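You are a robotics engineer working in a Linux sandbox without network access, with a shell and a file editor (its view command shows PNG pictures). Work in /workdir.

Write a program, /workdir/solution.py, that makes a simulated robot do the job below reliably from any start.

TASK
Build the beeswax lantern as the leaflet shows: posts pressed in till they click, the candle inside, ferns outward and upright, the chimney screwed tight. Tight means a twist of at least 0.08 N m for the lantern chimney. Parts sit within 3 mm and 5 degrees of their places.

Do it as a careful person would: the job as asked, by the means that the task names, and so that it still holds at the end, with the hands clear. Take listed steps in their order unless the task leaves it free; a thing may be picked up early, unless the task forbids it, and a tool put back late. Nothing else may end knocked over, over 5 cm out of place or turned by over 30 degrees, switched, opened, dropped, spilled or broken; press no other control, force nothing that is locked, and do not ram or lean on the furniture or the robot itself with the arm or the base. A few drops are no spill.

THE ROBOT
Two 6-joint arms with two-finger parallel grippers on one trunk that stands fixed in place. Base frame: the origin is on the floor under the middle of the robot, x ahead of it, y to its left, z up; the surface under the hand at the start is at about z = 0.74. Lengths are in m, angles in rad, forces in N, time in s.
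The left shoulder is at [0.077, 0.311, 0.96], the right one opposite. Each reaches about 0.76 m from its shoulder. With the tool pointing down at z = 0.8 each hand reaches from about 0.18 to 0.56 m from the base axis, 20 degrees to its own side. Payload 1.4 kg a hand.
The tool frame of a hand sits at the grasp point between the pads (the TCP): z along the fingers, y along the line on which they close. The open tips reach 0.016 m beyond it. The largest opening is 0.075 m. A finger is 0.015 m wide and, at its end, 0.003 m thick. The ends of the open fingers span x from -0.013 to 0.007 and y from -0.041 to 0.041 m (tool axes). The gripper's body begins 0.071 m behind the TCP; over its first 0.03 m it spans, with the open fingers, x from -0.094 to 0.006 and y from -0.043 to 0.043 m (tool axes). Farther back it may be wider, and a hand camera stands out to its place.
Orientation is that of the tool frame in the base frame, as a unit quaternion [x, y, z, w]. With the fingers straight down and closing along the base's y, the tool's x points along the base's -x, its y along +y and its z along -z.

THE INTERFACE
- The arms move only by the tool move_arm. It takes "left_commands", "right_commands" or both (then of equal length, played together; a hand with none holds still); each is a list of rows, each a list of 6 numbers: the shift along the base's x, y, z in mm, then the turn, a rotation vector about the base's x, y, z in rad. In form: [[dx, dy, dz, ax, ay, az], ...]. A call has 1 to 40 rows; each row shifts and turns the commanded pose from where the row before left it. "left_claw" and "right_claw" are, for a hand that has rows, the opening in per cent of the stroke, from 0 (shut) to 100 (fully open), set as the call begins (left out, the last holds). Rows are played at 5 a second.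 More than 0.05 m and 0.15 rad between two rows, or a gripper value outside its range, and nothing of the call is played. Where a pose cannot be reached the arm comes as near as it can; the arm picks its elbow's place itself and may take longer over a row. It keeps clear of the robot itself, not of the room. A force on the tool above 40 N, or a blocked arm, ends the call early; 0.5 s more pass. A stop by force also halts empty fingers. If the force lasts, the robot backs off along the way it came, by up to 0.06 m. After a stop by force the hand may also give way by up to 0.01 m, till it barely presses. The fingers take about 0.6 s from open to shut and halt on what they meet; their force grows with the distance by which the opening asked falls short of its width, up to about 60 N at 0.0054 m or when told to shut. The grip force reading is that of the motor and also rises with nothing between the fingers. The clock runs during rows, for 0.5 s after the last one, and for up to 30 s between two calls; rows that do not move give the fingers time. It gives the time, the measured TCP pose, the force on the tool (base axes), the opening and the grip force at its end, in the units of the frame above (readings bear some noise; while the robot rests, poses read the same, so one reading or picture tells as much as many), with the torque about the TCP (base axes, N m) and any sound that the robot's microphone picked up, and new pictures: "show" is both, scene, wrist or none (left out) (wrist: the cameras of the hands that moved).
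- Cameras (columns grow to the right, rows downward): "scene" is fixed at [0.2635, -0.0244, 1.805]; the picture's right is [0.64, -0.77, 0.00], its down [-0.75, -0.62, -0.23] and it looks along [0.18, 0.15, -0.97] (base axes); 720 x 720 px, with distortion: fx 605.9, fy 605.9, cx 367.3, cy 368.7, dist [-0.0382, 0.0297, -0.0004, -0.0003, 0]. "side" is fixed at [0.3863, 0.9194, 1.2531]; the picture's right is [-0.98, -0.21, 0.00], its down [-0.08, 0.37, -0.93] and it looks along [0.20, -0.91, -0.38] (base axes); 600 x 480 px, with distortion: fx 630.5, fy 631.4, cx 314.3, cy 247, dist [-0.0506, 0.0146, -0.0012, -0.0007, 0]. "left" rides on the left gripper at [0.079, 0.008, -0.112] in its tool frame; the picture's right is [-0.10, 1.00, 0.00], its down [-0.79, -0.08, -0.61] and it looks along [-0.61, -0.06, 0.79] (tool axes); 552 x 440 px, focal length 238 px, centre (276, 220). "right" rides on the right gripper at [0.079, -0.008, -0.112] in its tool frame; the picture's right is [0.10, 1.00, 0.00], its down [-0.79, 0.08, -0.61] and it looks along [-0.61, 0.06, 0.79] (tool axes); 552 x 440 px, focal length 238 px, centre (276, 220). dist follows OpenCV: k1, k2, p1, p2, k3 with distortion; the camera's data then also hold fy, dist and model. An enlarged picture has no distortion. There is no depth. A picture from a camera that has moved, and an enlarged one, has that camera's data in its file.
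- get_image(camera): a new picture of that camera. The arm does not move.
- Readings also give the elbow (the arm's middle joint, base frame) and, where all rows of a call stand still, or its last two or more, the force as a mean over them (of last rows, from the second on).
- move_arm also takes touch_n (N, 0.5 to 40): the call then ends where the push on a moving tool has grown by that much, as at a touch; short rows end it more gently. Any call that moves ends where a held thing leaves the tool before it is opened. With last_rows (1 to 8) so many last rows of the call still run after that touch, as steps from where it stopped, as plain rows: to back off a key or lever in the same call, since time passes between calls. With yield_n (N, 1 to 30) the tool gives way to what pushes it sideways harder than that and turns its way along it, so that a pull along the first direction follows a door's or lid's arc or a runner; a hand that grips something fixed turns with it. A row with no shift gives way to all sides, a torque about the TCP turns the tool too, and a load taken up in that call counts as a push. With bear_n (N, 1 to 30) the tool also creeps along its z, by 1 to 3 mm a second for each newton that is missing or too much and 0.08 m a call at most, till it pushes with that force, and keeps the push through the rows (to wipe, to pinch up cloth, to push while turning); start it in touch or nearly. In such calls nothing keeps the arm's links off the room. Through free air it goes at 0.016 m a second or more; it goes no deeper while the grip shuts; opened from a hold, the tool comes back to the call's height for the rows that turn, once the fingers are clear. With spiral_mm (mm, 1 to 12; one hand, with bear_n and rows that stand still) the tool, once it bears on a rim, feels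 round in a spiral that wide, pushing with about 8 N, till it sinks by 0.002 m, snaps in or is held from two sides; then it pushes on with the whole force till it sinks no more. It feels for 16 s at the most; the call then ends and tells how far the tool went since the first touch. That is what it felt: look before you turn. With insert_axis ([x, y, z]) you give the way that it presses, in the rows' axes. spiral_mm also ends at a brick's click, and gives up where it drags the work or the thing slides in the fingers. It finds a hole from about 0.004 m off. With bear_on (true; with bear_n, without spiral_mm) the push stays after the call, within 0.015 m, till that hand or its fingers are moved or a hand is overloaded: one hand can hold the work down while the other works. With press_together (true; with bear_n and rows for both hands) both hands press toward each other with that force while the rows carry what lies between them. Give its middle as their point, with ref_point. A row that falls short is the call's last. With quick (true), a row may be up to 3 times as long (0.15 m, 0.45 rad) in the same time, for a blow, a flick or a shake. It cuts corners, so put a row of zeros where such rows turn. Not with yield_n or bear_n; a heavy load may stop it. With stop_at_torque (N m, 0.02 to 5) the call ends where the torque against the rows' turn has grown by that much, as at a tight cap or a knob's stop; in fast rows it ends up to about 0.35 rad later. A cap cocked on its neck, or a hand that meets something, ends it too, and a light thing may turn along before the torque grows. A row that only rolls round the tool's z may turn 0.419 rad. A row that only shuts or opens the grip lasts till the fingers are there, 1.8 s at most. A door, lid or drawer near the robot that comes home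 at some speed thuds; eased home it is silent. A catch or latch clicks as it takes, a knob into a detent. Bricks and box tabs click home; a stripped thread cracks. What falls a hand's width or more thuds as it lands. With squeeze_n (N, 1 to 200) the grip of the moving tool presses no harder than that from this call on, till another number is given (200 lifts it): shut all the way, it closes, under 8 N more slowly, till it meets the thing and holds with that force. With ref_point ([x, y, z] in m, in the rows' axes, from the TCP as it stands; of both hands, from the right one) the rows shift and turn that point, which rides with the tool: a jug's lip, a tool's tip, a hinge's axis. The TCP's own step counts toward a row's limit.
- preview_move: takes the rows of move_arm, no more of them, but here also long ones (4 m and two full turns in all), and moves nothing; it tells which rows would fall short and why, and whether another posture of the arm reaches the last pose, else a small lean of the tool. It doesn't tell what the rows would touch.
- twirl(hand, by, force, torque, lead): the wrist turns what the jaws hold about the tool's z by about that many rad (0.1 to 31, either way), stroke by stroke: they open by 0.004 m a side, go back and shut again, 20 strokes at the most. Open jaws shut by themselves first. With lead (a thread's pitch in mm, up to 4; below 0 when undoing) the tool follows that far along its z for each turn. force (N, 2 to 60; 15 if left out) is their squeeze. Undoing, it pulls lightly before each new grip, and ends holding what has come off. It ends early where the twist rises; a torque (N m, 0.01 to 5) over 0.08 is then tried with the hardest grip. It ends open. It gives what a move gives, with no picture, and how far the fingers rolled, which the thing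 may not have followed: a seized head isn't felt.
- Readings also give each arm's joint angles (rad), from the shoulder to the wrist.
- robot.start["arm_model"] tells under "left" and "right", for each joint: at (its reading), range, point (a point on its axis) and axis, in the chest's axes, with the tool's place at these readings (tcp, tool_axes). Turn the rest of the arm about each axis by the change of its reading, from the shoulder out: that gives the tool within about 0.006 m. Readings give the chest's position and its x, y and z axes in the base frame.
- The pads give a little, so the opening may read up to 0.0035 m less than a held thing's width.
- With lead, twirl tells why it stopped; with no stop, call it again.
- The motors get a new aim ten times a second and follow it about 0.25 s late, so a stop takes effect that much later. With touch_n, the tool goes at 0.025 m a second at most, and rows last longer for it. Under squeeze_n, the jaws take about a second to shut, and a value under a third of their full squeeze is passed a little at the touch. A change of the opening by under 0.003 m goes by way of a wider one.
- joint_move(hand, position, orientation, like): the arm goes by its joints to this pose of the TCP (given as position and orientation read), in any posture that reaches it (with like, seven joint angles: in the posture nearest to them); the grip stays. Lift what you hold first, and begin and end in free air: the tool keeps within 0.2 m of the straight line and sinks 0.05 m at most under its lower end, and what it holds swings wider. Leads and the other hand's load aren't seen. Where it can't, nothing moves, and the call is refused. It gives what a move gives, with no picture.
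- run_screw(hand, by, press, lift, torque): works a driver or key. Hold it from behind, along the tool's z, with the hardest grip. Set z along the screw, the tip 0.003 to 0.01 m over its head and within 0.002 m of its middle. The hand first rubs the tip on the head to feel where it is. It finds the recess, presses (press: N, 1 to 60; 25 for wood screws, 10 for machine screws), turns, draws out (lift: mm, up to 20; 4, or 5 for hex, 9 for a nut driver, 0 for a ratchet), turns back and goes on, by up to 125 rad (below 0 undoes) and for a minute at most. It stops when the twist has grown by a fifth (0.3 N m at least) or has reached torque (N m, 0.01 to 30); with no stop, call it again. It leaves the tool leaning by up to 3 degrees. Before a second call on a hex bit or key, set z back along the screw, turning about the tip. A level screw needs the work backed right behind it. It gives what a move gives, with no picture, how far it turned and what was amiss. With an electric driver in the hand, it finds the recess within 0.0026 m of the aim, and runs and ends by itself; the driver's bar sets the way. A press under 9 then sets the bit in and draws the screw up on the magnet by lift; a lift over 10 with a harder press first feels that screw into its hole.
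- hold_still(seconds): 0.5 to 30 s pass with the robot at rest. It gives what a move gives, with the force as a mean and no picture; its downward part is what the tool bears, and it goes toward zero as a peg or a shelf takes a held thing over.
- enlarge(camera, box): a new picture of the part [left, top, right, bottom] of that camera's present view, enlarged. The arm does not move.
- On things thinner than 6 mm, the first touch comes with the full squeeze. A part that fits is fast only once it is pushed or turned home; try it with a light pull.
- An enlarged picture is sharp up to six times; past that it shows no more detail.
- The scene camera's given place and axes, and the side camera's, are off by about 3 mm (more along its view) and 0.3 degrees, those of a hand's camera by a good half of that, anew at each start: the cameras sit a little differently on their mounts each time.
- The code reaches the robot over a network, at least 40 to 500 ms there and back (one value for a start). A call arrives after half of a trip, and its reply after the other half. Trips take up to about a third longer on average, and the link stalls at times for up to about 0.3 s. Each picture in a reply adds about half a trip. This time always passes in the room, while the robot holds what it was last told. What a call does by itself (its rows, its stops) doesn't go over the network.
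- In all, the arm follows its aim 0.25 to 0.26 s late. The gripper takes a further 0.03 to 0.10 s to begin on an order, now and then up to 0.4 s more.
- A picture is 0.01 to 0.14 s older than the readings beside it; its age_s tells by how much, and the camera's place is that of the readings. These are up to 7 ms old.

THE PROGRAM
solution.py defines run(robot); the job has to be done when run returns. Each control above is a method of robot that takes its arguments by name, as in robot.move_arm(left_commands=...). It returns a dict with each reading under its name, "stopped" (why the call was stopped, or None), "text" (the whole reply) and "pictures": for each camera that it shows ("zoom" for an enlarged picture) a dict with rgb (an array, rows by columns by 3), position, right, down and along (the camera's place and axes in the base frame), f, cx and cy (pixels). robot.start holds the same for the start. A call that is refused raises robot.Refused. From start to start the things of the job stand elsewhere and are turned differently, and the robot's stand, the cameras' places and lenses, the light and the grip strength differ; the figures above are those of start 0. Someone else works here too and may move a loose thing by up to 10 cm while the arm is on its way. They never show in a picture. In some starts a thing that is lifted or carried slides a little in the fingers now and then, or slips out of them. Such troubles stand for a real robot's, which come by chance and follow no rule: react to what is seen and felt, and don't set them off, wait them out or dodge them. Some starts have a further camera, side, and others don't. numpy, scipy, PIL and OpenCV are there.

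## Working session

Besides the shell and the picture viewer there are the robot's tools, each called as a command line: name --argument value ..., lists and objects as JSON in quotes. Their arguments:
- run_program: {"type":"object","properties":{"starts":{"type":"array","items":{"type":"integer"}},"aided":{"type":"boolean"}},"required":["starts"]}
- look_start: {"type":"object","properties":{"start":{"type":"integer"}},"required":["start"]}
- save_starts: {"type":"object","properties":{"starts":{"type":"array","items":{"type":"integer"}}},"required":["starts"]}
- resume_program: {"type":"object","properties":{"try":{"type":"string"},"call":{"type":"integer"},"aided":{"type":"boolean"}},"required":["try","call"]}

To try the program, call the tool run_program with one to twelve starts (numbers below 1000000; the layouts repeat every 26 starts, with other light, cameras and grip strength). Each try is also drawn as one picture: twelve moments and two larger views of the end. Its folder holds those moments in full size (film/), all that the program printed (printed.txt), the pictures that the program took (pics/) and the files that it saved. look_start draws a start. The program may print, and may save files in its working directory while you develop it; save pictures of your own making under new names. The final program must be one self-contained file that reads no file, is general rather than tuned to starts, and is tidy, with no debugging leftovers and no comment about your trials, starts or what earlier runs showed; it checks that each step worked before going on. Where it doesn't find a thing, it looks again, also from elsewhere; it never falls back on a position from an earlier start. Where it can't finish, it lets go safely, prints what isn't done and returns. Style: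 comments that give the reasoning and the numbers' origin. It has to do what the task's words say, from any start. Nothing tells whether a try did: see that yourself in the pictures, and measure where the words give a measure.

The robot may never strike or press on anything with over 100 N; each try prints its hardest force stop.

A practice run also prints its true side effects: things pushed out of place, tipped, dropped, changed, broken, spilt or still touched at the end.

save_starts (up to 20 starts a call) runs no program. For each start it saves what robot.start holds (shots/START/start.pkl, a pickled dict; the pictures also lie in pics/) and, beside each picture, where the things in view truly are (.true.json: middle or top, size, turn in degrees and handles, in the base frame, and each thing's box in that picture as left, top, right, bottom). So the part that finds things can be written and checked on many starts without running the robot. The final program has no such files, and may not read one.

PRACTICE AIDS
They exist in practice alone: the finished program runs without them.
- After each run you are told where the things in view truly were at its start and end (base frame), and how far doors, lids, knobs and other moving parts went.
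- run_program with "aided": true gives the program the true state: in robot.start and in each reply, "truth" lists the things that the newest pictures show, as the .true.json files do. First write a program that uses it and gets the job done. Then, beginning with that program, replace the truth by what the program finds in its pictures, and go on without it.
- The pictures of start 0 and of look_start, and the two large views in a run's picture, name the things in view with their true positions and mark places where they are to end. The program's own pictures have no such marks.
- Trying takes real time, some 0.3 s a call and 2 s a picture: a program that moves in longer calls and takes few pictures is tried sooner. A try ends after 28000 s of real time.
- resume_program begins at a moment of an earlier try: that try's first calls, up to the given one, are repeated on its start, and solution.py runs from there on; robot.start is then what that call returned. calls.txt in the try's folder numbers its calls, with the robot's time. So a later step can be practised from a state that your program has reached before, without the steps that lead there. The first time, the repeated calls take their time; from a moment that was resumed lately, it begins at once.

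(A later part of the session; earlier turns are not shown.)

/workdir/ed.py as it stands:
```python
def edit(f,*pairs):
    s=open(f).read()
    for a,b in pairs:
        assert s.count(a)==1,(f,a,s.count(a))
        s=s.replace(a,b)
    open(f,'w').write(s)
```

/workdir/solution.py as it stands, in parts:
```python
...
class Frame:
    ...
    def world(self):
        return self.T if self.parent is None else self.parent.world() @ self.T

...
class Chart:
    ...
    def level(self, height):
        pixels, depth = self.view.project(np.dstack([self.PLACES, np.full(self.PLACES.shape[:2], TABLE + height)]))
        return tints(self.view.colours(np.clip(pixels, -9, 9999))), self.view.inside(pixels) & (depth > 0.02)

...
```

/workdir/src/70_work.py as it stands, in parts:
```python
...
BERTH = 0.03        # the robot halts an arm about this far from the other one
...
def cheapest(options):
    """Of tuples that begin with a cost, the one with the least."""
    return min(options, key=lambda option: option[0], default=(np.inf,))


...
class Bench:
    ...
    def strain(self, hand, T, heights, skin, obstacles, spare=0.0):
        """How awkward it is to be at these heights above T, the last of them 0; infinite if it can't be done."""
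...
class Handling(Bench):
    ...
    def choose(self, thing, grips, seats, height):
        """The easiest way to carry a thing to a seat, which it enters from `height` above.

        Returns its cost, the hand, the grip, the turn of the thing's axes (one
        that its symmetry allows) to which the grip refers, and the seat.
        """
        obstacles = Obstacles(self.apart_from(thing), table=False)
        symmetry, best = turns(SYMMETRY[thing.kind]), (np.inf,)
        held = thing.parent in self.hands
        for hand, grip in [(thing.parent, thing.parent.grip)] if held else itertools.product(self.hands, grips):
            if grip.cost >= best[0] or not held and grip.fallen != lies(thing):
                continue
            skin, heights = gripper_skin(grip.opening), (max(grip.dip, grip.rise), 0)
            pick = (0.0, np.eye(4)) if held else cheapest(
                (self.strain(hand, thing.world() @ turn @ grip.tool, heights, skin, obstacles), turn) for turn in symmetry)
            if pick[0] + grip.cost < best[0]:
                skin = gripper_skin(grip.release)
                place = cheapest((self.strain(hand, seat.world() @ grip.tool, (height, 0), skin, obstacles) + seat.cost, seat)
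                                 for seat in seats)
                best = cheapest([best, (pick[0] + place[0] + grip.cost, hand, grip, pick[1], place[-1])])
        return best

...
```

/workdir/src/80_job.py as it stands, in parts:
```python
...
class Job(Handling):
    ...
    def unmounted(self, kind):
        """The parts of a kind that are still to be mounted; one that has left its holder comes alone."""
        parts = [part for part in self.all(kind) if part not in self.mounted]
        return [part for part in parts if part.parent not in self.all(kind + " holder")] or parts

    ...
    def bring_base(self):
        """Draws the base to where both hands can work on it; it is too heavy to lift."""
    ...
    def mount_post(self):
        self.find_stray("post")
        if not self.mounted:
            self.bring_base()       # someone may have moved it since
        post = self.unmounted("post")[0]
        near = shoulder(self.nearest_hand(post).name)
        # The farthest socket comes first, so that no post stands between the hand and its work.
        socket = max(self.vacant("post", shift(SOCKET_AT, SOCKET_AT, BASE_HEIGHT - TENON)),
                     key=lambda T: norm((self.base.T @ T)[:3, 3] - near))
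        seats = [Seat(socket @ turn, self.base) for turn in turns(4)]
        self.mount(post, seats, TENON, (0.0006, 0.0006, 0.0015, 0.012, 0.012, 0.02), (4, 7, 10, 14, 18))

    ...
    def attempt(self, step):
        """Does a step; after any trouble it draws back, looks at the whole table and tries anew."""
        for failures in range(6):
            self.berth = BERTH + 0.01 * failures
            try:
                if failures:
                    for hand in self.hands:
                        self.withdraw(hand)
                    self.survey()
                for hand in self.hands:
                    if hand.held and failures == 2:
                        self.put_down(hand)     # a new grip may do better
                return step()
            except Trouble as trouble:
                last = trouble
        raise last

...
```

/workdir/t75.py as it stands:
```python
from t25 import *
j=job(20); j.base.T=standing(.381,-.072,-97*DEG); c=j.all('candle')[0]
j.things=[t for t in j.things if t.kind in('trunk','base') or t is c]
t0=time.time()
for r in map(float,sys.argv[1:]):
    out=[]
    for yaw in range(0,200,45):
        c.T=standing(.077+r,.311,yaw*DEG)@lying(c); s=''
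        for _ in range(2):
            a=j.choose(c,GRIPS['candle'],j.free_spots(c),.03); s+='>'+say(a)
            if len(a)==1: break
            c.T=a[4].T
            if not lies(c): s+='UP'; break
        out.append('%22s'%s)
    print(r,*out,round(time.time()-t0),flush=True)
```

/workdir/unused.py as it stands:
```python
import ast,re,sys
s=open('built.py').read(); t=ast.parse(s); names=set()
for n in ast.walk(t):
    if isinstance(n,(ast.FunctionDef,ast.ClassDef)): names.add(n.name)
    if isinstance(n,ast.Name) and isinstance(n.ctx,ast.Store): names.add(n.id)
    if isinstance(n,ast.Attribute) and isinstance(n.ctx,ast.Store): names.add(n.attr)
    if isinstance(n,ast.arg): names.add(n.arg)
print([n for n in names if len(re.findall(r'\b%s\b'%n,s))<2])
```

View /workdir/v/b.jpg

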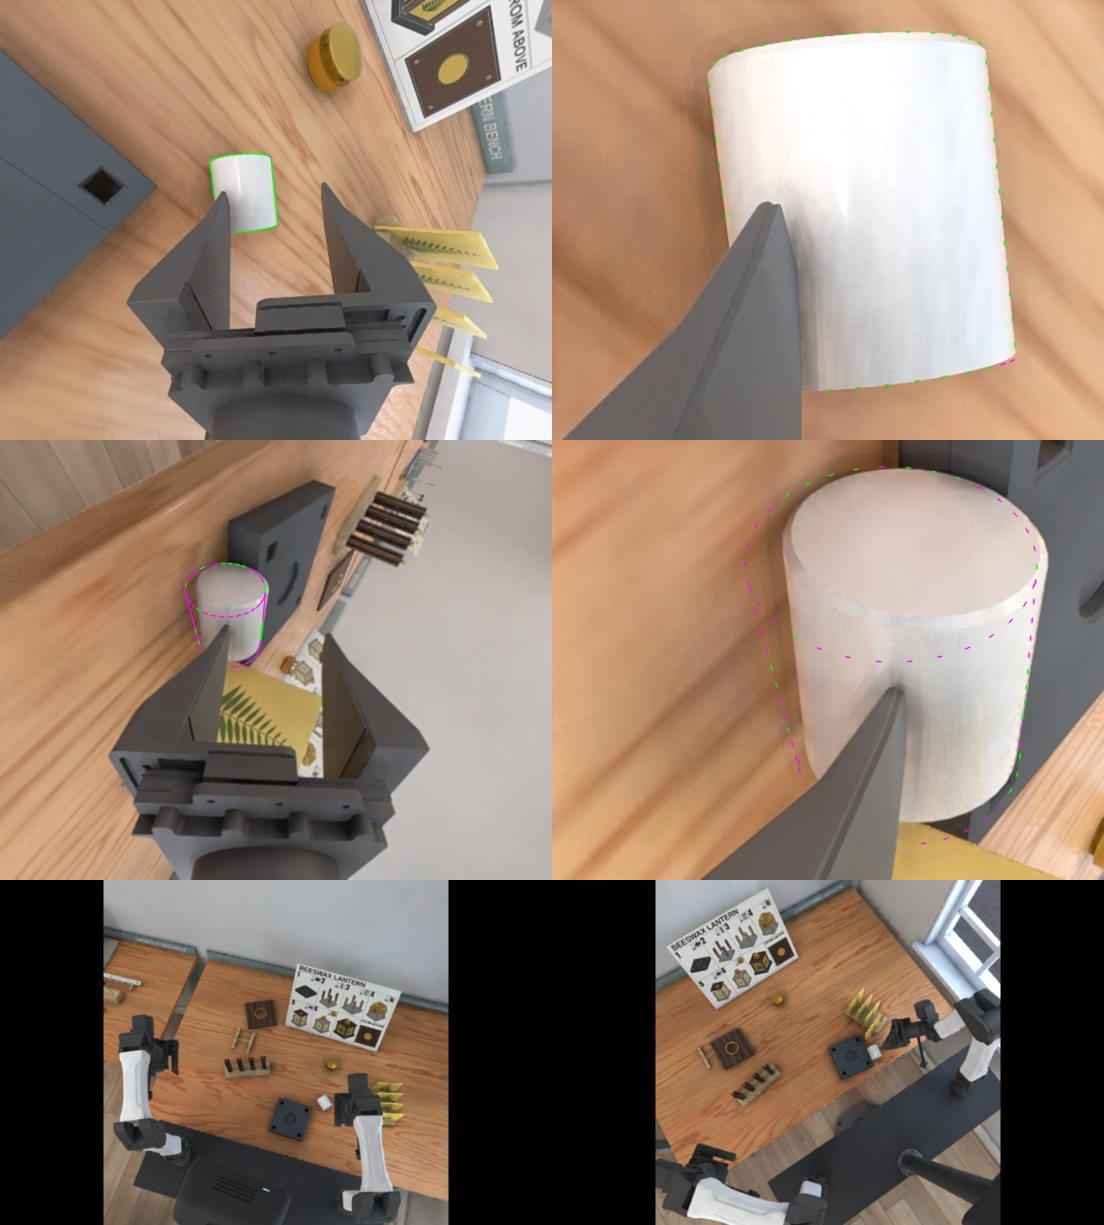

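```bash
cd /workdir; cat > /tmp/e.py <<'E'
from ed import edit
edit('src/70_work.py',
('''            pick = (0.0, np.eye(4)) if held else cheapest(
                (self.strain(hand, thing.world() @ turn @ grip.tool, heights, skin, obstacles), turn) for turn in symmetry)
''','''            # The hand comes straight down, so round a thing on its side the fingers have to be level.
            grasps = [(thing.world() @ turn @ grip.tool, turn) for turn in symmetry]
            pick = (0.0, np.eye(4)) if held else cheapest(
                (self.strain(hand, T, heights, skin, obstacles), turn) for T, turn in grasps if not grip.fallen or abs(T[2, 1]) < 0.15)
'''))
edit('src/80_job.py',
('''        if not self.mounted:
            self.bring_base()       # someone may have moved it since
        post = self.unmounted("post")[0]
''','''        post = self.unmounted("post")[0]
        if post.parent and not self.mounted:
            self.bring_base()       # someone may have moved it since; a fallen post may be resting on it
'''),
('''        for failures in range(6):
            self.berth = BERTH + 0.01 * failures
''','''        for failures in range(8):
            self.berth = BERTH + 0.01 * min(failures, 5)
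'''))
E
PYTHONPATH=. python /tmp/e.py; ./build.sh; python unused.py; python -m pyflakes solution.py 2>/dev/null | head; (timeout 100 python t75.py .24 .46 > /tmp/a.txt 2>&1 &  timeout 100 python t25.py 3 20 > /tmp/b.txt 2>&1; wait); cat /tmp/a.txt /tmp/b.txt; grep -n "OTHER" src/*.py; awk 'length>140' solution.py | wc -l
```

```text
  2503  15495 125464 solution.py
['OTHER', 'run']
0.24              >3.4l56UP              >3.3l48UP              >3.2l48UP              >6.1l50UP      >10.2l90>3.1l48UP 3
0.46      >10.8l90>4.1r56UP      >10.5l90>4.1r56UP              >3.3l56UP      >10.2l90>3.1l48UP      >10.5l90>3.1l48UP 7
Traceback (most recent call last):
  File "/workdir/t25.py", line 65, in <module>
    try: st()
         ~~^^
  File "/workdir/src/80_job.py", line 325, in mount_roof
    self.inspect(hand, roof)        # how it leans on its rest shows only from close by
    ~~~~~~~~~~~~^^^^^^^^^^^^
  File "/workdir/src/70_work.py", line 327, in inspect
    self.look(hand, thing)
    ~~~~~~~~~^^^^^^^^^^^^^
  File "/workdir/src/70_work.py", line 295, in look
    views = [hand.view(), hand.view(corners_of(thing))]
             ~~~~~~~~~^^
  File "/workdir/src/40_hand.py", line 167, in view
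    picture = self.robot.get_image(camera=self.name)["pictures"][self.name]
              ^^^^^^^^^^^^^^^^^^^^
AttributeError: 'Fake' object has no attribute 'get_image'
0
```

```bash
cd /workdir; cp solution.py built.py; python unused.py; cp solution.py old/solution_049.py; rm -rf old/src_1755; cp -r src old/src_1755; python -c "import solution; print('ok')"; head -22 solution.py
```

```text
['run']
ok
"""Builds the beeswax lantern in the leaflet's order: posts, candle, panes, roof, chimney.

The parts fit within a millimetre, but the hands lie millimetres and degrees from where they
are read. So each part's shape is fitted to the edges in the hand cameras' pictures, and all
fine moves go by what is seen: one hand works while the other one watches from the side.
The base is first drawn to where both can reach it. A step that fails raises `Trouble`;
the hands then draw back, the whole table is looked over, and the step is tried anew.
"""
import contextlib
import itertools
import math

import cv2
import numpy as np
from numpy.linalg import norm
from scipy.linalg import block_diag
from scipy.spatial import ConvexHull
from scipy.spatial.transform import Rotation


# ---------------------------------------------------------------------------
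# Poses and the arms' kinematics
```

run_program --starts '[542,520,523,525,528,531,533,535,537,540,544,547]'

```text
start 542: the program ran to its end; ended at 1197 s after 760 calls; force stops 0; side effects: none; picture: runs/049_start542/film.png
truly, at the start (base frame, m): lantern base middle [0.446, -0.015, 0.753], turned 170.0 degrees; votive candle middle [0.488, -0.176, 0.765], turned 2.0 degrees; beeswax pane middle [0.448, -0.375, 0.8], turned -58.0 degrees; beeswax pane middle [0.482, -0.354, 0.8], turned -58.0 degrees; beeswax pane middle [0.516, -0.333, 0.8], turned -58.0 degrees; beeswax pane middle [0.55, -0.311, 0.8], turned -58.0 degrees; lantern roof middle [0.651, 0.351, 0.754], turned 104.0 degrees; lantern post middle [0.435, 0.263, 0.814], turned -71.0 degrees; lantern post middle [0.451, 0.218, 0.814], turned -71.0 degrees; lantern post middle [0.466, 0.172, 0.814], turned -71.0 degrees; lantern post middle [0.482, 0.127, 0.814], turned -71.0 degrees; lantern chimney middle [0.643, 0.088, 0.762], turned -6.0 degrees; pane holder middle [0.499, -0.343, 0.753], turned -58.0 degrees; post holder middle [0.458, 0.195, 0.75], turned -71.0 degrees
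truly, at the end (base frame, m): lantern base middle [0.323, -0.047, 0.753], turned 177.0 degrees; votive candle middle [0.322, -0.048, 0.785], turned 24.0 degrees; beeswax pane middle [0.375, -0.051, 0.82], turned 87.0 degrees; beeswax pane middle [0.32, -0.099, 0.82], turned -3.0 degrees; beeswax pane middle [0.325, 0.004, 0.82], turned 177.0 degrees; beeswax pane middle [0.271, -0.045, 0.82], turned -93.0 degrees; lantern roof middle [0.323, -0.048, 0.883], turned -4.0 degrees; lantern post middle [0.372, -0.102, 0.82], turned 176.0 degrees; lantern post middle [0.268, -0.096, 0.82], turned 176.0 degrees; lantern post middle [0.378, 0.001, 0.82], turned -93.0 degrees; lantern post middle [0.274, 0.007, 0.82], turned 176.0 degrees; lantern chimney middle [0.323, -0.048, 0.904], turned -51.0 degrees; pane holder middle [0.501, -0.344, 0.753], turned -58.0 degrees; post holder middle [0.456, 0.194, 0.75], turned -71.0 degrees
The lantern is built.

start 520: the program ran to its end; ended at 625 s after 282 calls; force stops 0; side effects: none; picture: runs/049_start520/film.png
truly, at the start (base frame, m): lantern base middle [0.443, -0.037, 0.753], turned 44.0 degrees; votive candle middle [0.748, -0.224, 0.765], turned -90.0 degrees; beeswax pane middle [0.412, -0.276, 0.8], turned -88.0 degrees; beeswax pane middle [0.452, -0.274, 0.8], turned -88.0 degrees; beeswax pane middle [0.492, -0.273, 0.8], turned -88.0 degrees; beeswax pane middle [0.532, -0.272, 0.8], turned -88.0 degrees; lantern roof middle [0.587, 0.19, 0.746], turned 162.0 degrees; lantern post middle [0.457, 0.25, 0.814], turned -90.0 degrees; lantern post middle [0.457, 0.202, 0.814], turned -90.0 degrees; lantern post middle [0.457, 0.154, 0.814], turned -90.0 degrees; lantern post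 middle [0.456, 0.106, 0.814], turned -90.0 degrees; lantern chimney middle [0.589, -0.1, 0.762], turned -167.0 degrees; post holder middle [0.457, 0.178, 0.75], turned -90.0 degrees; pane holder middle [0.472, -0.274, 0.753], turned -88.0 degrees; roof rest middle [0.603, 0.355, 0.746], turned -90.0 degrees
truly, at the end (base frame, m): lantern base middle [0.31, -0.05, 0.753], turned 2.0 degrees; votive candle middle [0.745, -0.268, 0.762], turned -161.0 degrees; beeswax pane middle [0.412, -0.276, 0.8], turned -88.0 degrees; beeswax pane middle [0.452, -0.274, 0.8], turned -88.0 degrees; beeswax pane middle [0.492, -0.273, 0.8], turned -88.0 degrees; beeswax pane middle [0.532, -0.272, 0.8], turned -88.0 degrees; lantern roof middle [0.587, 0.19, 0.746], turned 162.0 degrees; lantern post middle [0.364, -0.1, 0.82], turned -178.0 degrees; lantern post middle [0.26, -0.104, 0.82], turned -178.0 degrees; lantern post middle [0.36, 0.003, 0.82], turned -88.0 degrees; lantern post middle [0.256, 0.0, 0.82], turned -178.0 degrees; lantern chimney middle [0.589, -0.1, 0.762], turned -167.0 degrees; pane holder middle [0.472, -0.274, 0.753], turned -88.0 degrees; post holder middle [0.455, 0.179, 0.75], turned -90.0 degrees
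Not done: mount candle, mount pane, mount pane, mount pane, mount pane, return rack, mount roof, mount chimney, screw - the candle is out of reach

start 523: the program ran to its end; ended at 1377 s after 760 calls; force stops 0; side effects: none; picture: runs/049_start523/film.png
truly, at the start (base frame, m): lantern base middle [0.477, 0.062, 0.753], turned -127.0 degrees; votive candle middle [0.671, -0.282, 0.765], turned 153.0 degrees; beeswax pane middle [0.376, -0.24, 0.8], turned -103.0 degrees; beeswax pane middle [0.415, -0.249, 0.8], turned -103.0 degrees; beeswax pane middle [0.454, -0.258, 0.8], turned -103.0 degrees; beeswax pane middle [0.494, -0.267, 0.8], turned -103.0 degrees; lantern roof middle [0.544, 0.489, 0.746], turned -166.0 degrees; lantern post middle [0.364, 0.371, 0.814], turned -89.0 degrees; lantern post middle [0.365, 0.323, 0.814], turned -89.0 degrees; lantern post middle [0.365, 0.275, 0.814], turned -89.0 degrees; lantern post middle [0.366, 0.227, 0.814], turned -89.0 degrees; lantern chimney middle [0.57, 0.248, 0.762], turned -116.0 degrees; post holder middle [0.365, 0.299, 0.75], turned -89.0 degrees; pane holder middle [0.435, -0.253, 0.753], turned -103.0 degrees; roof rest middle [0.603, 0.355, 0.746], turned -90.0 degrees
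truly, at the end (base frame, m): lantern base middle [0.311, -0.045, 0.753], turned -89.0 degrees; votive candle middle [0.311, -0.045, 0.785], turned -172.0 degrees; beeswax pane middle [0.31, 0.007, 0.82], turned -179.0 degrees; beeswax pane middle [0.259, -0.046, 0.82], turned -88.0 degrees; beeswax pane middle [0.313, -0.097, 0.82], turned 2.0 degrees; beeswax pane middle [0.363, -0.044, 0.82], turned 91.0 degrees; lantern roof middle [0.311, -0.045, 0.883], turned 91.0 degrees; lantern post middle [0.365, -0.096, 0.82], turned -179.0 degrees; lantern post middle [0.261, -0.098, 0.82], turned -179.0 degrees; lantern post middle [0.362, 0.008, 0.82], turned -179.0 degrees; lantern post middle [0.258, 0.006, 0.82], turned -179.0 degrees; lantern chimney middle [0.311, -0.045, 0.904], turned -164.0 degrees; post holder middle [0.363, 0.299, 0.75], turned -89.0 degrees; pane holder middle [0.434, -0.253, 0.753], turned -103.0 degrees
The lantern is built.

start 525: the program ran to its end; ended at 1387 s after 800 calls; force stops 0; side effects: none; picture: runs/049_start525/film.png
truly, at the start (base frame, m): lantern base middle [0.538, 0.111, 0.753], turned -88.0 degrees; votive candle middle [0.561, -0.049, 0.765], turned -158.0 degrees; beeswax pane middle [0.504, -0.27, 0.8], turned -112.0 degrees; beeswax pane middle [0.541, -0.285, 0.8], turned -112.0 degrees; beeswax pane middle [0.578, -0.3, 0.8], turned -112.0 degrees; beeswax pane middle [0.615, -0.315, 0.8], turned -112.0 degrees; lantern roof middle [0.664, 0.38, 0.754], turned -46.0 degrees; lantern post middle [0.348, 0.25, 0.814], turned -112.0 degrees; lantern post middle [0.33, 0.205, 0.814], turned -112.0 degrees; lantern post middle [0.312, 0.161, 0.814], turned -112.0 degrees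; lantern post middle [0.293, 0.116, 0.814], turned -112.0 degrees; lantern chimney middle [0.417, 0.495, 0.762], turned 32.0 degrees; post holder middle [0.321, 0.183, 0.75], turned -112.0 degrees; roof rest middle [0.553, 0.355, 0.746], turned -90.0 degrees; pane holder middle [0.559, -0.292, 0.753], turned -112.0 degrees
truly, at the end (base frame, m): lantern base middle [0.311, -0.037, 0.753], turned -89.0 degrees; votive candle middle [0.311, -0.037, 0.785], turned -141.0 degrees; beeswax pane middle [0.259, -0.038, 0.82], turned -89.0 degrees; beeswax pane middle [0.363, -0.036, 0.82], turned 91.0 degrees; beeswax pane middle [0.312, -0.089, 0.82], turned 1.0 degrees; beeswax pane middle [0.31, 0.015, 0.82], turned -179.0 degrees; lantern roof middle [0.311, -0.037, 0.883], turned -180.0 degrees; lantern post middle [0.364, -0.088, 0.82], turned -179.0 degrees; lantern post middle [0.26, -0.09, 0.82], turned -180.0 degrees; lantern post middle [0.362, 0.016, 0.82], turned -90.0 degrees; lantern post middle [0.258, 0.014, 0.82], turned 180.0 degrees; lantern chimney middle [0.311, -0.037, 0.904], turned -31.0 degrees; post holder middle [0.319, 0.183, 0.75], turned -112.0 degrees; roof rest middle [0.553, 0.355, 0.746], turned -90.0 degrees; pane holder middle [0.558, -0.29, 0.753], turned -111.0 degrees
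The lantern is built.

start 528: the program ran to its end; ended at 1042 s after 579 calls; force stops 0; side effects: none; picture: runs/049_start528/film.png
truly, at the start (base frame, m): lantern base middle [0.467, -0.053, 0.753], turned -2.0 degrees; votive candle middle [0.641, -0.199, 0.765], turned 143.0 degrees; beeswax pane middle [0.337, -0.333, 0.8], turned -72.0 degrees; beeswax pane middle [0.375, -0.32, 0.8], turned -72.0 degrees; beeswax pane middle [0.413, -0.307, 0.8], turned -72.0 degrees; beeswax pane middle [0.45, -0.295, 0.8], turned -72.0 degrees; lantern roof middle [0.722, 0.289, 0.756], turned -148.0 degrees; lantern post middle [0.498, 0.284, 0.814], turned -120.0 degrees; lantern post middle [0.475, 0.243, 0.814], turned -120.0 degrees; lantern post middle [0.451, 0.201, 0.814], turned -120.0 degrees; lantern post middle [0.427, 0.159, 0.814], turned -120.0 degrees; lantern chimney middle [0.487, 0.444, 0.762], turned -97.0 degrees; pane holder middle [0.394, -0.314, 0.753], turned -72.0 degrees; post holder middle [0.463, 0.222, 0.75], turned -120.0 degrees
truly, at the end (base frame, m): lantern base middle [0.312, -0.048, 0.753], turned 0.0 degrees; votive candle middle [0.312, -0.048, 0.785], turned 178.0 degrees; beeswax pane middle [0.364, -0.048, 0.82], turned 90.0 degrees; beeswax pane middle [0.312, -0.1, 0.82], turned 0.0 degrees; beeswax pane middle [0.26, -0.048, 0.82], turned -90.0 degrees; beeswax pane middle [0.312, 0.004, 0.82], turned 180.0 degrees; lantern roof middle [0.674, 0.295, 0.758], turned -149.0 degrees; lantern post middle [0.364, -0.1, 0.82], turned 180.0 degrees; lantern post middle [0.26, -0.1, 0.82], turned 180.0 degrees; lantern post middle [0.364, 0.004, 0.82], turned -90.0 degrees; lantern post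 middle [0.26, 0.004, 0.82], turned 179.0 degrees; lantern chimney middle [0.487, 0.444, 0.762], turned -97.0 degrees; pane holder middle [0.393, -0.314, 0.753], turned -72.0 degrees; post holder middle [0.461, 0.223, 0.75], turned -120.0 degrees
Not done: mount roof, mount chimney, screw - the roof is out of reach

start 531: the program ran to its end; ended at 1615 s after 854 calls; force stops 0; side effects: none; picture: runs/049_start531/film.png
truly, at the start (base frame, m): lantern base middle [0.387, 0.075, 0.753], turned 91.0 degrees; votive candle middle [0.714, -0.254, 0.765], turned -55.0 degrees; beeswax pane middle [0.492, -0.221, 0.8], turned -60.0 degrees; beeswax pane middle [0.527, -0.201, 0.8], turned -60.0 degrees; beeswax pane middle [0.562, -0.181, 0.8], turned -60.0 degrees; beeswax pane middle [0.596, -0.161, 0.8], turned -60.0 degrees; lantern roof middle [0.664, 0.132, 0.746], turned 67.0 degrees; lantern post middle [0.455, 0.337, 0.814], turned -121.0 degrees; lantern post middle [0.43, 0.296, 0.814], turned -121.0 degrees; lantern post middle [0.406, 0.255, 0.814], turned -121.0 degrees; lantern post middle [0.381, 0.214, 0.814], turned -121.0 degrees; lantern chimney middle [0.55, 0.449, 0.762], turned -40.0 degrees; post holder middle [0.418, 0.276, 0.75], turned -121.0 degrees; pane holder middle [0.544, -0.191, 0.753], turned -60.0 degrees
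truly, at the end (base frame, m): lantern base middle [0.321, -0.062, 0.753], turned 87.0 degrees; votive candle middle [0.32, -0.062, 0.785], turned -23.0 degrees; beeswax pane middle [0.268, -0.059, 0.82], turned -94.0 degrees; beeswax pane middle [0.317, -0.113, 0.82], turned -3.0 degrees; beeswax pane middle [0.373, -0.065, 0.82], turned 87.0 degrees; beeswax pane middle [0.324, -0.01, 0.82], turned 177.0 degrees; lantern roof middle [0.321, -0.062, 0.883], turned -4.0 degrees; lantern post middle [0.369, -0.117, 0.82], turned 176.0 degrees; lantern post middle [0.266, -0.11, 0.82], turned 176.0 degrees; lantern post middle [0.376, -0.013, 0.82], turned -94.0 degrees; lantern post middle [0.272, -0.007, 0.82], turned 176.0 degrees; lantern chimney middle [0.321, -0.062, 0.904], turned -122.0 degrees; post holder middle [0.416, 0.277, 0.75], turned -121.0 degrees
The lantern is built.

start 533: the program ran to its end; ended at 1364 s after 855 calls; force stops 0; side effects: none; picture: runs/049_start533/film.png
truly, at the start (base frame, m): lantern base middle [0.438, 0.041, 0.753], turned 79.0 degrees; votive candle middle [0.746, 0.026, 0.765], turned -29.0 degrees; beeswax pane middle [0.477, -0.161, 0.8], turned -79.0 degrees; beeswax pane middle [0.516, -0.154, 0.8], turned -79.0 degrees; beeswax pane middle [0.555, -0.146, 0.8], turned -79.0 degrees; beeswax pane middle [0.595, -0.138, 0.8], turned -79.0 degrees; lantern roof middle [0.662, 0.259, 0.754], turned 145.0 degrees; lantern post middle [0.511, 0.32, 0.814], turned -84.0 degrees; lantern post middle [0.516, 0.272, 0.814], turned -84.0 degrees; lantern post middle [0.521, 0.225, 0.814], turned -84.0 degrees; lantern post middle [0.526, 0.177, 0.814], turned -84.0 degrees; lantern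 chimney middle [0.368, 0.205, 0.762], turned -177.0 degrees; post holder middle [0.518, 0.249, 0.75], turned -84.0 degrees; roof rest middle [0.653, 0.355, 0.746], turned -90.0 degrees; pane holder middle [0.536, -0.15, 0.753], turned -79.0 degrees
truly, at the end (base frame, m): lantern base middle [0.311, -0.069, 0.753], turned 66.0 degrees; votive candle middle [0.31, -0.069, 0.785], turned -76.0 degrees; beeswax pane middle [0.289, -0.117, 0.82], turned -24.0 degrees; beeswax pane middle [0.263, -0.048, 0.82], turned -114.0 degrees; beeswax pane middle [0.358, -0.091, 0.82], turned 66.0 degrees; beeswax pane middle [0.331, -0.022, 0.82], turned 156.0 degrees; lantern roof middle [0.311, -0.069, 0.883], turned 155.0 degrees; lantern post middle [0.337, -0.138, 0.82], turned 155.0 degrees; lantern post middle [0.242, -0.096, 0.82], turned 156.0 degrees; lantern post middle [0.379, -0.043, 0.82], turned -114.0 degrees; lantern post middle [0.284, -0.001, 0.82], turned 156.0 degrees; lantern chimney middle [0.311, -0.069, 0.904], turned 149.0 degrees; post holder middle [0.516, 0.249, 0.75], turned -84.0 degrees
The lantern is built.

start 535: the program ran to its end; ended at 1251 s after 751 calls; force stops 0; side effects: none; picture: runs/049_start535/film.png
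truly, at the start (base frame, m): lantern base middle [0.475, 0.046, 0.753], turned -95.0 degrees; votive candle middle [0.635, -0.167, 0.765], turned 87.0 degrees; beeswax pane middle [0.385, -0.269, 0.8], turned -96.0 degrees; beeswax pane middle [0.425, -0.273, 0.8], turned -96.0 degrees; beeswax pane middle [0.465, -0.277, 0.8], turned -96.0 degrees; beeswax pane middle [0.505, -0.281, 0.8], turned -96.0 degrees; lantern roof middle [0.56, 0.427, 0.757], turned -48.0 degrees; lantern post middle [0.342, 0.398, 0.814], turned -68.0 degrees; lantern post middle [0.361, 0.353, 0.814], turned -68.0 degrees; lantern post middle [0.379, 0.309, 0.814], turned -68.0 degrees; lantern post middle [0.397, 0.264, 0.814], turned -68.0 degrees; lantern chimney middle [0.306, 0.102, 0.762], turned 15.0 degrees; post holder middle [0.37, 0.331, 0.75], turned -68.0 degrees; pane holder middle [0.445, -0.275, 0.753], turned -96.0 degrees; roof rest middle [0.562, 0.371, 0.746], turned -82.0 degrees
truly, at the end (base frame, m): lantern base middle [0.315, -0.05, 0.753], turned -90.0 degrees; votive candle middle [0.315, -0.05, 0.785], turned 121.0 degrees; beeswax pane middle [0.314, 0.002, 0.82], turned -180.0 degrees; beeswax pane middle [0.263, -0.05, 0.82], turned -90.0 degrees; beeswax pane middle [0.315, -0.102, 0.82], turned 1.0 degrees; beeswax pane middle [0.367, -0.049, 0.82], turned 90.0 degrees; lantern roof middle [0.315, -0.05, 0.883], turned 180.0 degrees; lantern post middle [0.368, -0.101, 0.82], turned 180.0 degrees; lantern post middle [0.264, -0.102, 0.82], turned 180.0 degrees; lantern post middle [0.367, 0.003, 0.82], turned -180.0 degrees; lantern post middle [0.263, 0.002, 0.82], turned -180.0 degrees; lantern chimney middle [0.315, -0.05, 0.904], turned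 44.0 degrees; post holder middle [0.368, 0.33, 0.75], turned -68.0 degrees; pane holder middle [0.444, -0.275, 0.753], turned -96.0 degrees; roof rest middle [0.562, 0.372, 0.746], turned -82.0 degrees
The lantern is built.

start 537: the program ran to its end; ended at 1414 s after 822 calls; force stops 0; side effects: none; picture: runs/049_start537/film.png
truly, at the start (base frame, m): lantern base middle [0.454, -0.011, 0.753], turned 79.0 degrees; votive candle middle [0.629, -0.04, 0.765], turned 173.0 degrees; beeswax pane middle [0.352, -0.299, 0.8], turned -81.0 degrees; beeswax pane middle [0.391, -0.293, 0.8], turned -81.0 degrees; beeswax pane middle [0.431, -0.287, 0.8], turned -81.0 degrees; beeswax pane middle [0.47, -0.281, 0.8], turned -81.0 degrees; lantern roof middle [0.593, 0.272, 0.754], turned -11.0 degrees; lantern post middle [0.344, 0.296, 0.814], turned -73.0 degrees; lantern post middle [0.358, 0.25, 0.814], turned -73.0 degrees; lantern post middle [0.373, 0.204, 0.814], turned -73.0 degrees; lantern post middle [0.387, 0.158, 0.814], turned -73.0 degrees; lantern chimney middle [0.463, 0.188, 0.762], turned 7.0 degrees; post holder middle [0.366, 0.227, 0.75], turned -73.0 degrees; roof rest middle [0.566, 0.355, 0.746], turned -103.0 degrees; pane holder middle [0.411, -0.29, 0.753], turned -81.0 degrees
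truly, at the end (base frame, m): lantern base middle [0.312, -0.04, 0.753], turned 89.0 degrees; votive candle middle [0.312, -0.041, 0.785], turned -172.0 degrees; beeswax pane middle [0.364, -0.041, 0.82], turned 89.0 degrees; beeswax pane middle [0.312, -0.093, 0.82], turned -1.0 degrees; beeswax pane middle [0.26, -0.04, 0.82], turned -90.0 degrees; beeswax pane middle [0.313, 0.012, 0.82], turned 179.0 degrees; lantern roof middle [0.312, -0.04, 0.883], turned -91.0 degrees; lantern post middle [0.364, -0.093, 0.82], turned 179.0 degrees; lantern post middle [0.26, -0.092, 0.82], turned 179.0 degrees; lantern post middle [0.365, 0.011, 0.82], turned 179.0 degrees; lantern post middle [0.261, 0.012, 0.82], turned 179.0 degrees; lantern chimney middle [0.312, -0.04, 0.904], turned -33.0 degrees; pane holder middle [0.411, -0.29, 0.753], turned -81.0 degrees; post holder middle [0.364, 0.228, 0.75], turned -73.0 degrees; roof rest middle [0.566, 0.355, 0.746], turned -103.0 degrees
The lantern is built.

start 540: the program ran to its end; ended at 1290 s after 808 calls; force stops 0; side effects: none; picture: runs/049_start540/film.png
truly, at the start (base frame, m): lantern base middle [0.605, 0.09, 0.753], turned -75.0 degrees; votive candle middle [0.478, -0.046, 0.765], turned 82.0 degrees; beeswax pane middle [0.436, -0.229, 0.8], turned -71.0 degrees; beeswax pane middle [0.474, -0.217, 0.8], turned -71.0 degrees; beeswax pane middle [0.512, -0.204, 0.8], turned -71.0 degrees; beeswax pane middle [0.549, -0.191, 0.8], turned -71.0 degrees; lantern roof middle [0.674, 0.324, 0.754], turned 0.0 degrees; lantern post middle [0.475, 0.381, 0.814], turned -81.0 degrees; lantern post middle [0.483, 0.334, 0.814], turned -81.0 degrees; lantern post middle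 [0.49, 0.287, 0.814], turned -81.0 degrees; lantern post middle [0.498, 0.239, 0.814], turned -81.0 degrees; lantern chimney middle [0.754, 0.063, 0.762], turned 41.0 degrees; pane holder middle [0.493, -0.21, 0.753], turned -71.0 degrees; post holder middle [0.486, 0.31, 0.75], turned -81.0 degrees
truly, at the end (base frame, m): lantern base middle [0.385, -0.067, 0.753], turned -98.0 degrees; votive candle middle [0.385, -0.068, 0.785], turned 99.0 degrees; beeswax pane middle [0.333, -0.06, 0.82], turned -98.0 degrees; beeswax pane middle [0.392, -0.016, 0.82], turned 172.0 degrees; beeswax pane middle [0.436, -0.075, 0.82], turned 82.0 degrees; beeswax pane middle [0.377, -0.119, 0.82], turned -8.0 degrees; lantern roof middle [0.385, -0.067, 0.883], turned -9.0 degrees; lantern post middle [0.429, -0.126, 0.82], turned -99.0 degrees; lantern post middle [0.444, -0.023, 0.82], turned -98.0 degrees; lantern post middle [0.326, -0.111, 0.82], turned 172.0 degrees; lantern post middle [0.341, -0.008, 0.82], turned -98.0 degrees; lantern chimney middle [0.385, -0.067, 0.904], turned 21.0 degrees; post holder middle [0.483, 0.31, 0.75], turned -81.0 degrees; pane holder middle [0.492, -0.21, 0.753], turned -71.0 degrees
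The lantern is built.

start 544: the program ran to its end; ended at 1596 s after 787 calls; force stops 0; side effects: none; picture: runs/049_start544/film.png
truly, at the start (base frame, m): lantern base middle [0.388, -0.023, 0.753], turned 14.0 degrees; votive candle middle [0.385, -0.266, 0.765], turned 110.0 degrees; beeswax pane middle [0.487, -0.321, 0.8], turned -106.0 degrees; beeswax pane middle [0.526, -0.332, 0.8], turned -106.0 degrees; beeswax pane middle [0.564, -0.343, 0.8], turned -106.0 degrees; beeswax pane middle [0.603, -0.355, 0.8], turned -106.0 degrees; lantern roof middle [0.642, 0.172, 0.755], turned -39.0 degrees; lantern post middle [0.485, 0.304, 0.814], turned -100.0 degrees; lantern post middle [0.477, 0.257, 0.814], turned -100.0 degrees; lantern post middle [0.468, 0.21, 0.814], turned -100.0 degrees; lantern post middle [0.46, 0.162, 0.814], turned -100.0 degrees; lantern chimney middle [0.339, 0.126, 0.762], turned -5.0 degrees; post holder middle [0.472, 0.233, 0.75], turned -100.0 degrees; pane holder middle [0.545, -0.338, 0.753], turned -106.0 degrees; roof rest middle [0.603, 0.255, 0.746], turned -90.0 degrees
truly, at the end (base frame, m): lantern base middle [0.317, -0.047, 0.753], turned 5.0 degrees; votive candle middle [0.316, -0.047, 0.785], turned 160.0 degrees; beeswax pane middle [0.32, -0.099, 0.82], turned 5.0 degrees; beeswax pane middle [0.265, -0.051, 0.82], turned -85.0 degrees; beeswax pane middle [0.312, 0.005, 0.82], turned -175.0 degrees; beeswax pane middle [0.368, -0.043, 0.82], turned 95.0 degrees; lantern roof middle [0.317, -0.047, 0.883], turned -86.0 degrees; lantern post middle [0.373, -0.094, 0.82], turned -176.0 degrees; lantern post middle [0.269, -0.103, 0.82], turned -176.0 degrees; lantern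 post middle [0.364, 0.009, 0.82], turned -176.0 degrees; lantern post middle [0.261, 0.001, 0.82], turned -175.0 degrees; lantern chimney middle [0.317, -0.047, 0.904], turned -30.0 degrees; post holder middle [0.469, 0.234, 0.75], turned -100.0 degrees; pane holder middle [0.545, -0.336, 0.753], turned -105.0 degrees
The lantern is built.

start 547: the program ran to its end; ended at 1364 s after 938 calls; force stops 0; side effects: none; picture: runs/049_start547/film.png
truly, at the start (base frame, m): lantern base middle [0.563, 0.1, 0.753], turned 158.0 degrees; votive candle middle [0.594, -0.047, 0.765], turned -65.0 degrees; beeswax pane middle [0.4, -0.25, 0.8], turned -74.0 degrees; beeswax pane middle [0.438, -0.239, 0.8], turned -74.0 degrees; beeswax pane middle [0.476, -0.228, 0.8], turned -74.0 degrees; beeswax pane middle [0.515, -0.216, 0.8], turned -74.0 degrees; lantern roof middle [0.734, 0.375, 0.746], turned 162.0 degrees; lantern post middle [0.409, 0.43, 0.814], turned -78.0 degrees; lantern post middle [0.419, 0.383, 0.814], turned -78.0 degrees; lantern post middle [0.429, 0.336, 0.814], turned -78.0 degrees; lantern post middle [0.439, 0.289, 0.814], turned -78.0 degrees; lantern chimney middle [0.361, 0.114, 0.762], turned -94.0 degrees; post holder middle [0.424, 0.36, 0.75], turned -78.0 degrees; pane holder middle [0.457, -0.233, 0.753], turned -74.0 degrees; roof rest middle [0.603, 0.405, 0.746], turned -90.0 degrees
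truly, at the end (base frame, m): lantern base middle [0.315, -0.043, 0.753], turned -178.0 degrees; votive candle middle [0.315, -0.044, 0.785], turned -47.0 degrees; beeswax pane middle [0.367, -0.042, 0.82], turned 92.0 degrees; beeswax pane middle [0.263, -0.046, 0.82], turned -88.0 degrees; beeswax pane middle [0.313, 0.008, 0.82], turned -178.0 degrees; beeswax pane middle [0.317, -0.095, 0.82], turned 2.0 degrees; lantern roof middle [0.315, -0.043, 0.883], turned 92.0 degrees; lantern post middle [0.369, -0.093, 0.82], turned -178.0 degrees; lantern post middle [0.265, -0.097, 0.82], turned -179.0 degrees; lantern post middle [0.365, 0.011, 0.82], turned -178.0 degrees; lantern post middle [0.261, 0.007, 0.82], turned -178.0 degrees; lantern chimney middle [0.315, -0.043, 0.904], turned -93.0 degrees; post holder middle [0.421, 0.359, 0.75], turned -78.0 degrees; pane holder middle [0.457, -0.233, 0.753], turned -74.0 degrees; roof rest middle [0.599, 0.406, 0.746], turned -92.0 degrees
The lantern is built.
```

```bash
cd /workdir; ls runs/049_start520 | head -5 | tr '\n' ' '; sed -n '205,262p' runs/049_start520/calls.txt | cut -c1-150; ls runs/049_start520/pics/*.png | awk -F/ '{print $NF}' | tail -42 | tr '\n' ' '; cat pics.py
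```

```text
calls.txt film film.png pics printed.txt 205 338.9 s move_arm
206 340.2 s move_arm
207 341.2 s move_arm
208 342.5 s move_arm
209 345.4 s move_arm
210 345.5 s get_image
211 345.8 s enlarge
212 346.0 s get_image
213 346.4 s enlarge
214 356.2 s move_arm
215 357.1 s joint_move
216 363.8 s move_arm
217 364.7 s joint_move
218 364.9 s get_image
219 365.1 s enlarge
220 367.6 s move_arm
221 367.8 s get_image
222 368.1 s enlarge
223 369.3 s move_arm
224 370.4 s move_arm
225 371.4 s move_arm
226 372.5 s move_arm
227 373.5 s move_arm
228 374.6 s move_arm
229 376.1 s move_arm
230 377.2 s move_arm
231 378.2 s move_arm
232 379.3 s move_arm
233 380.4 s move_arm
234 383.4 s move_arm
235 385.1 s move_arm
236 388.1 s move_arm
237 389.0 s joint_move
238 394.1 s move_arm
239 395.0 s joint_move
240 395.2 s get_image
241 396.5 s get_image
242 400.6 s move_arm
243 401.4 s joint_move
244 405.5 s move_arm
245 406.4 s joint_move
246 406.6 s get_image
247 406.9 s get_image
248 409.1 s move_arm
249 409.9 s joint_move
250 410.1 s get_image
251 415.0 s move_arm
252 415.9 s joint_move
253 418.0 s move_arm
254 418.9 s joint_move
255 419.1 s get_image
256 421.5 s move_arm
257 422.4 s joint_move
258 424.3 s move_arm
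259 425.2 s joint_move
260 425.3 s get_image
261 430.5 s move_arm
262 431.3 s joint_move
194_zoom.png 195_left.png 196_zoom.png 202_left.png 203_zoom.png 205_left.png 206_zoom.png 215_right.png 216_zoom.png 217_left.png 218_zoom.png 221_right.png 222_zoom.png 223_left.png 224_zoom.png 242_right.png 243_zoom.png 244_left.png 245_zoom.png 251_right.png 252_zoom.png 254_right.png 255_zoom.png 274_scene.png 275_side.png 280_scene.png 281_side.png 284_left.png 289_left.png 294_right.png 300_right.png 303_scene.png 306_right.png 307_zoom.png 308_right.png 309_zoom.png 313_scene.png 314_scene.png 315_scene.png 316_scene.png 317_scene.png 318_scene.png import sys,glob,cv2
from lib import sheet
run=sys.argv[1]; ims=[]
for n in sys.argv[2:]:
    f=glob.glob('runs/%s/pics/%03d_*.png'%(run,int(n)))[0]; im=cv2.imread(f); im=cv2.resize(im,(440,int(440*im.shape[0]/im.shape[1]))); cv2.putText(im,f.split('/')[-1],(5,20),0,.6,(0,0,255),2); ims.append(im)
sheet(ims,'v/a.jpg',3)
```

```bash
cd /workdir; sed -n '505,580p' runs/049_start528/calls.txt | cut -c1-110 | grep -v "enlarge\|joint_move"; ls runs/049_start528/pics/*.png | awk -F/ '{print $NF}' | tail -42 | tr '\n' ' '
```

```text
506 890.7 s get_image
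508 893.8 s move_arm
509 894.1 s get_image
511 896.0 s move_arm
512 897.2 s move_arm
513 898.3 s move_arm
514 899.5 s move_arm
515 900.6 s move_arm
516 901.8 s move_arm
517 904.2 s move_arm
518 905.4 s move_arm
519 906.5 s move_arm
520 907.7 s move_arm
521 908.8 s move_arm
522 910.0 s move_arm
523 913.3 s move_arm
524 914.9 s move_arm
525 916.2 s move_arm
526 918.0 s move_arm
527 918.2 s get_image
529 923.8 s move_arm
531 925.0 s get_image
532 935.8 s move_arm
534 937.0 s get_image
536 942.9 s move_arm
538 944.1 s get_image
539 952.5 s move_arm
541 953.7 s get_image
543 958.7 s move_arm
545 959.9 s get_image
546 969.6 s move_arm
548 970.8 s get_image
550 976.8 s move_arm
552 977.9 s get_image
553 986.6 s move_arm
555 987.8 s get_image
557 993.4 s move_arm
559 994.5 s get_image
560 1002.1 s move_arm
562 1003.3 s get_image
564 1009.2 s move_arm
566 1010.3 s get_image
567 1018.5 s move_arm
569 1019.7 s get_image
571 1025.0 s move_arm
573 1026.1 s get_image
574 1034.0 s move_arm
576 1035.1 s get_image
578 1040.7 s move_arm
505_zoom.png 515_left.png 516_zoom.png 517_right.png 518_zoom.png 521_left.png 522_zoom.png 523_right.png 524_zoom.png 543_left.png 544_zoom.png 545_right.png 546_zoom.png 552_left.png 553_zoom.png 556_left.png 557_zoom.png 559_left.png 560_zoom.png 578_left.png 579_zoom.png 582_scene.png 585_left.png 586_zoom.png 589_scene.png 592_left.png 593_zoom.png 596_scene.png 599_left.png 600_zoom.png 603_scene.png 606_left.png 607_zoom.png 610_scene.png 613_left.png 614_zoom.png 617_scene.png 620_left.png 621_zoom.png 624_scene.png 627_left.png 628_zoom.png 
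```

```bash
cd /workdir; python pics.py 049_start520 251 254 255 274 275 306; cp v/a.jpg v/b.jpg; python pics.py 049_start528 552 556 559 578 582 586; cat e45.py
```

```text
import sys; sys.path.insert(0,'/workdir')
from aid import *
OPT['draw']=False
trace()
def mount(j,part,*a,**k): j.set_aside(part,GRIPS[part.kind])
def again(j):
    j.survey(); c,=j.all('candle'); j.inspect(j.nearest_hand(c),c)
Job.mount=mount; Job.again=again
Job.steps=lambda j:[j.look_round,j.bring_base,j.mount_candle,j.again]
def run(robot): devrun(robot)
```

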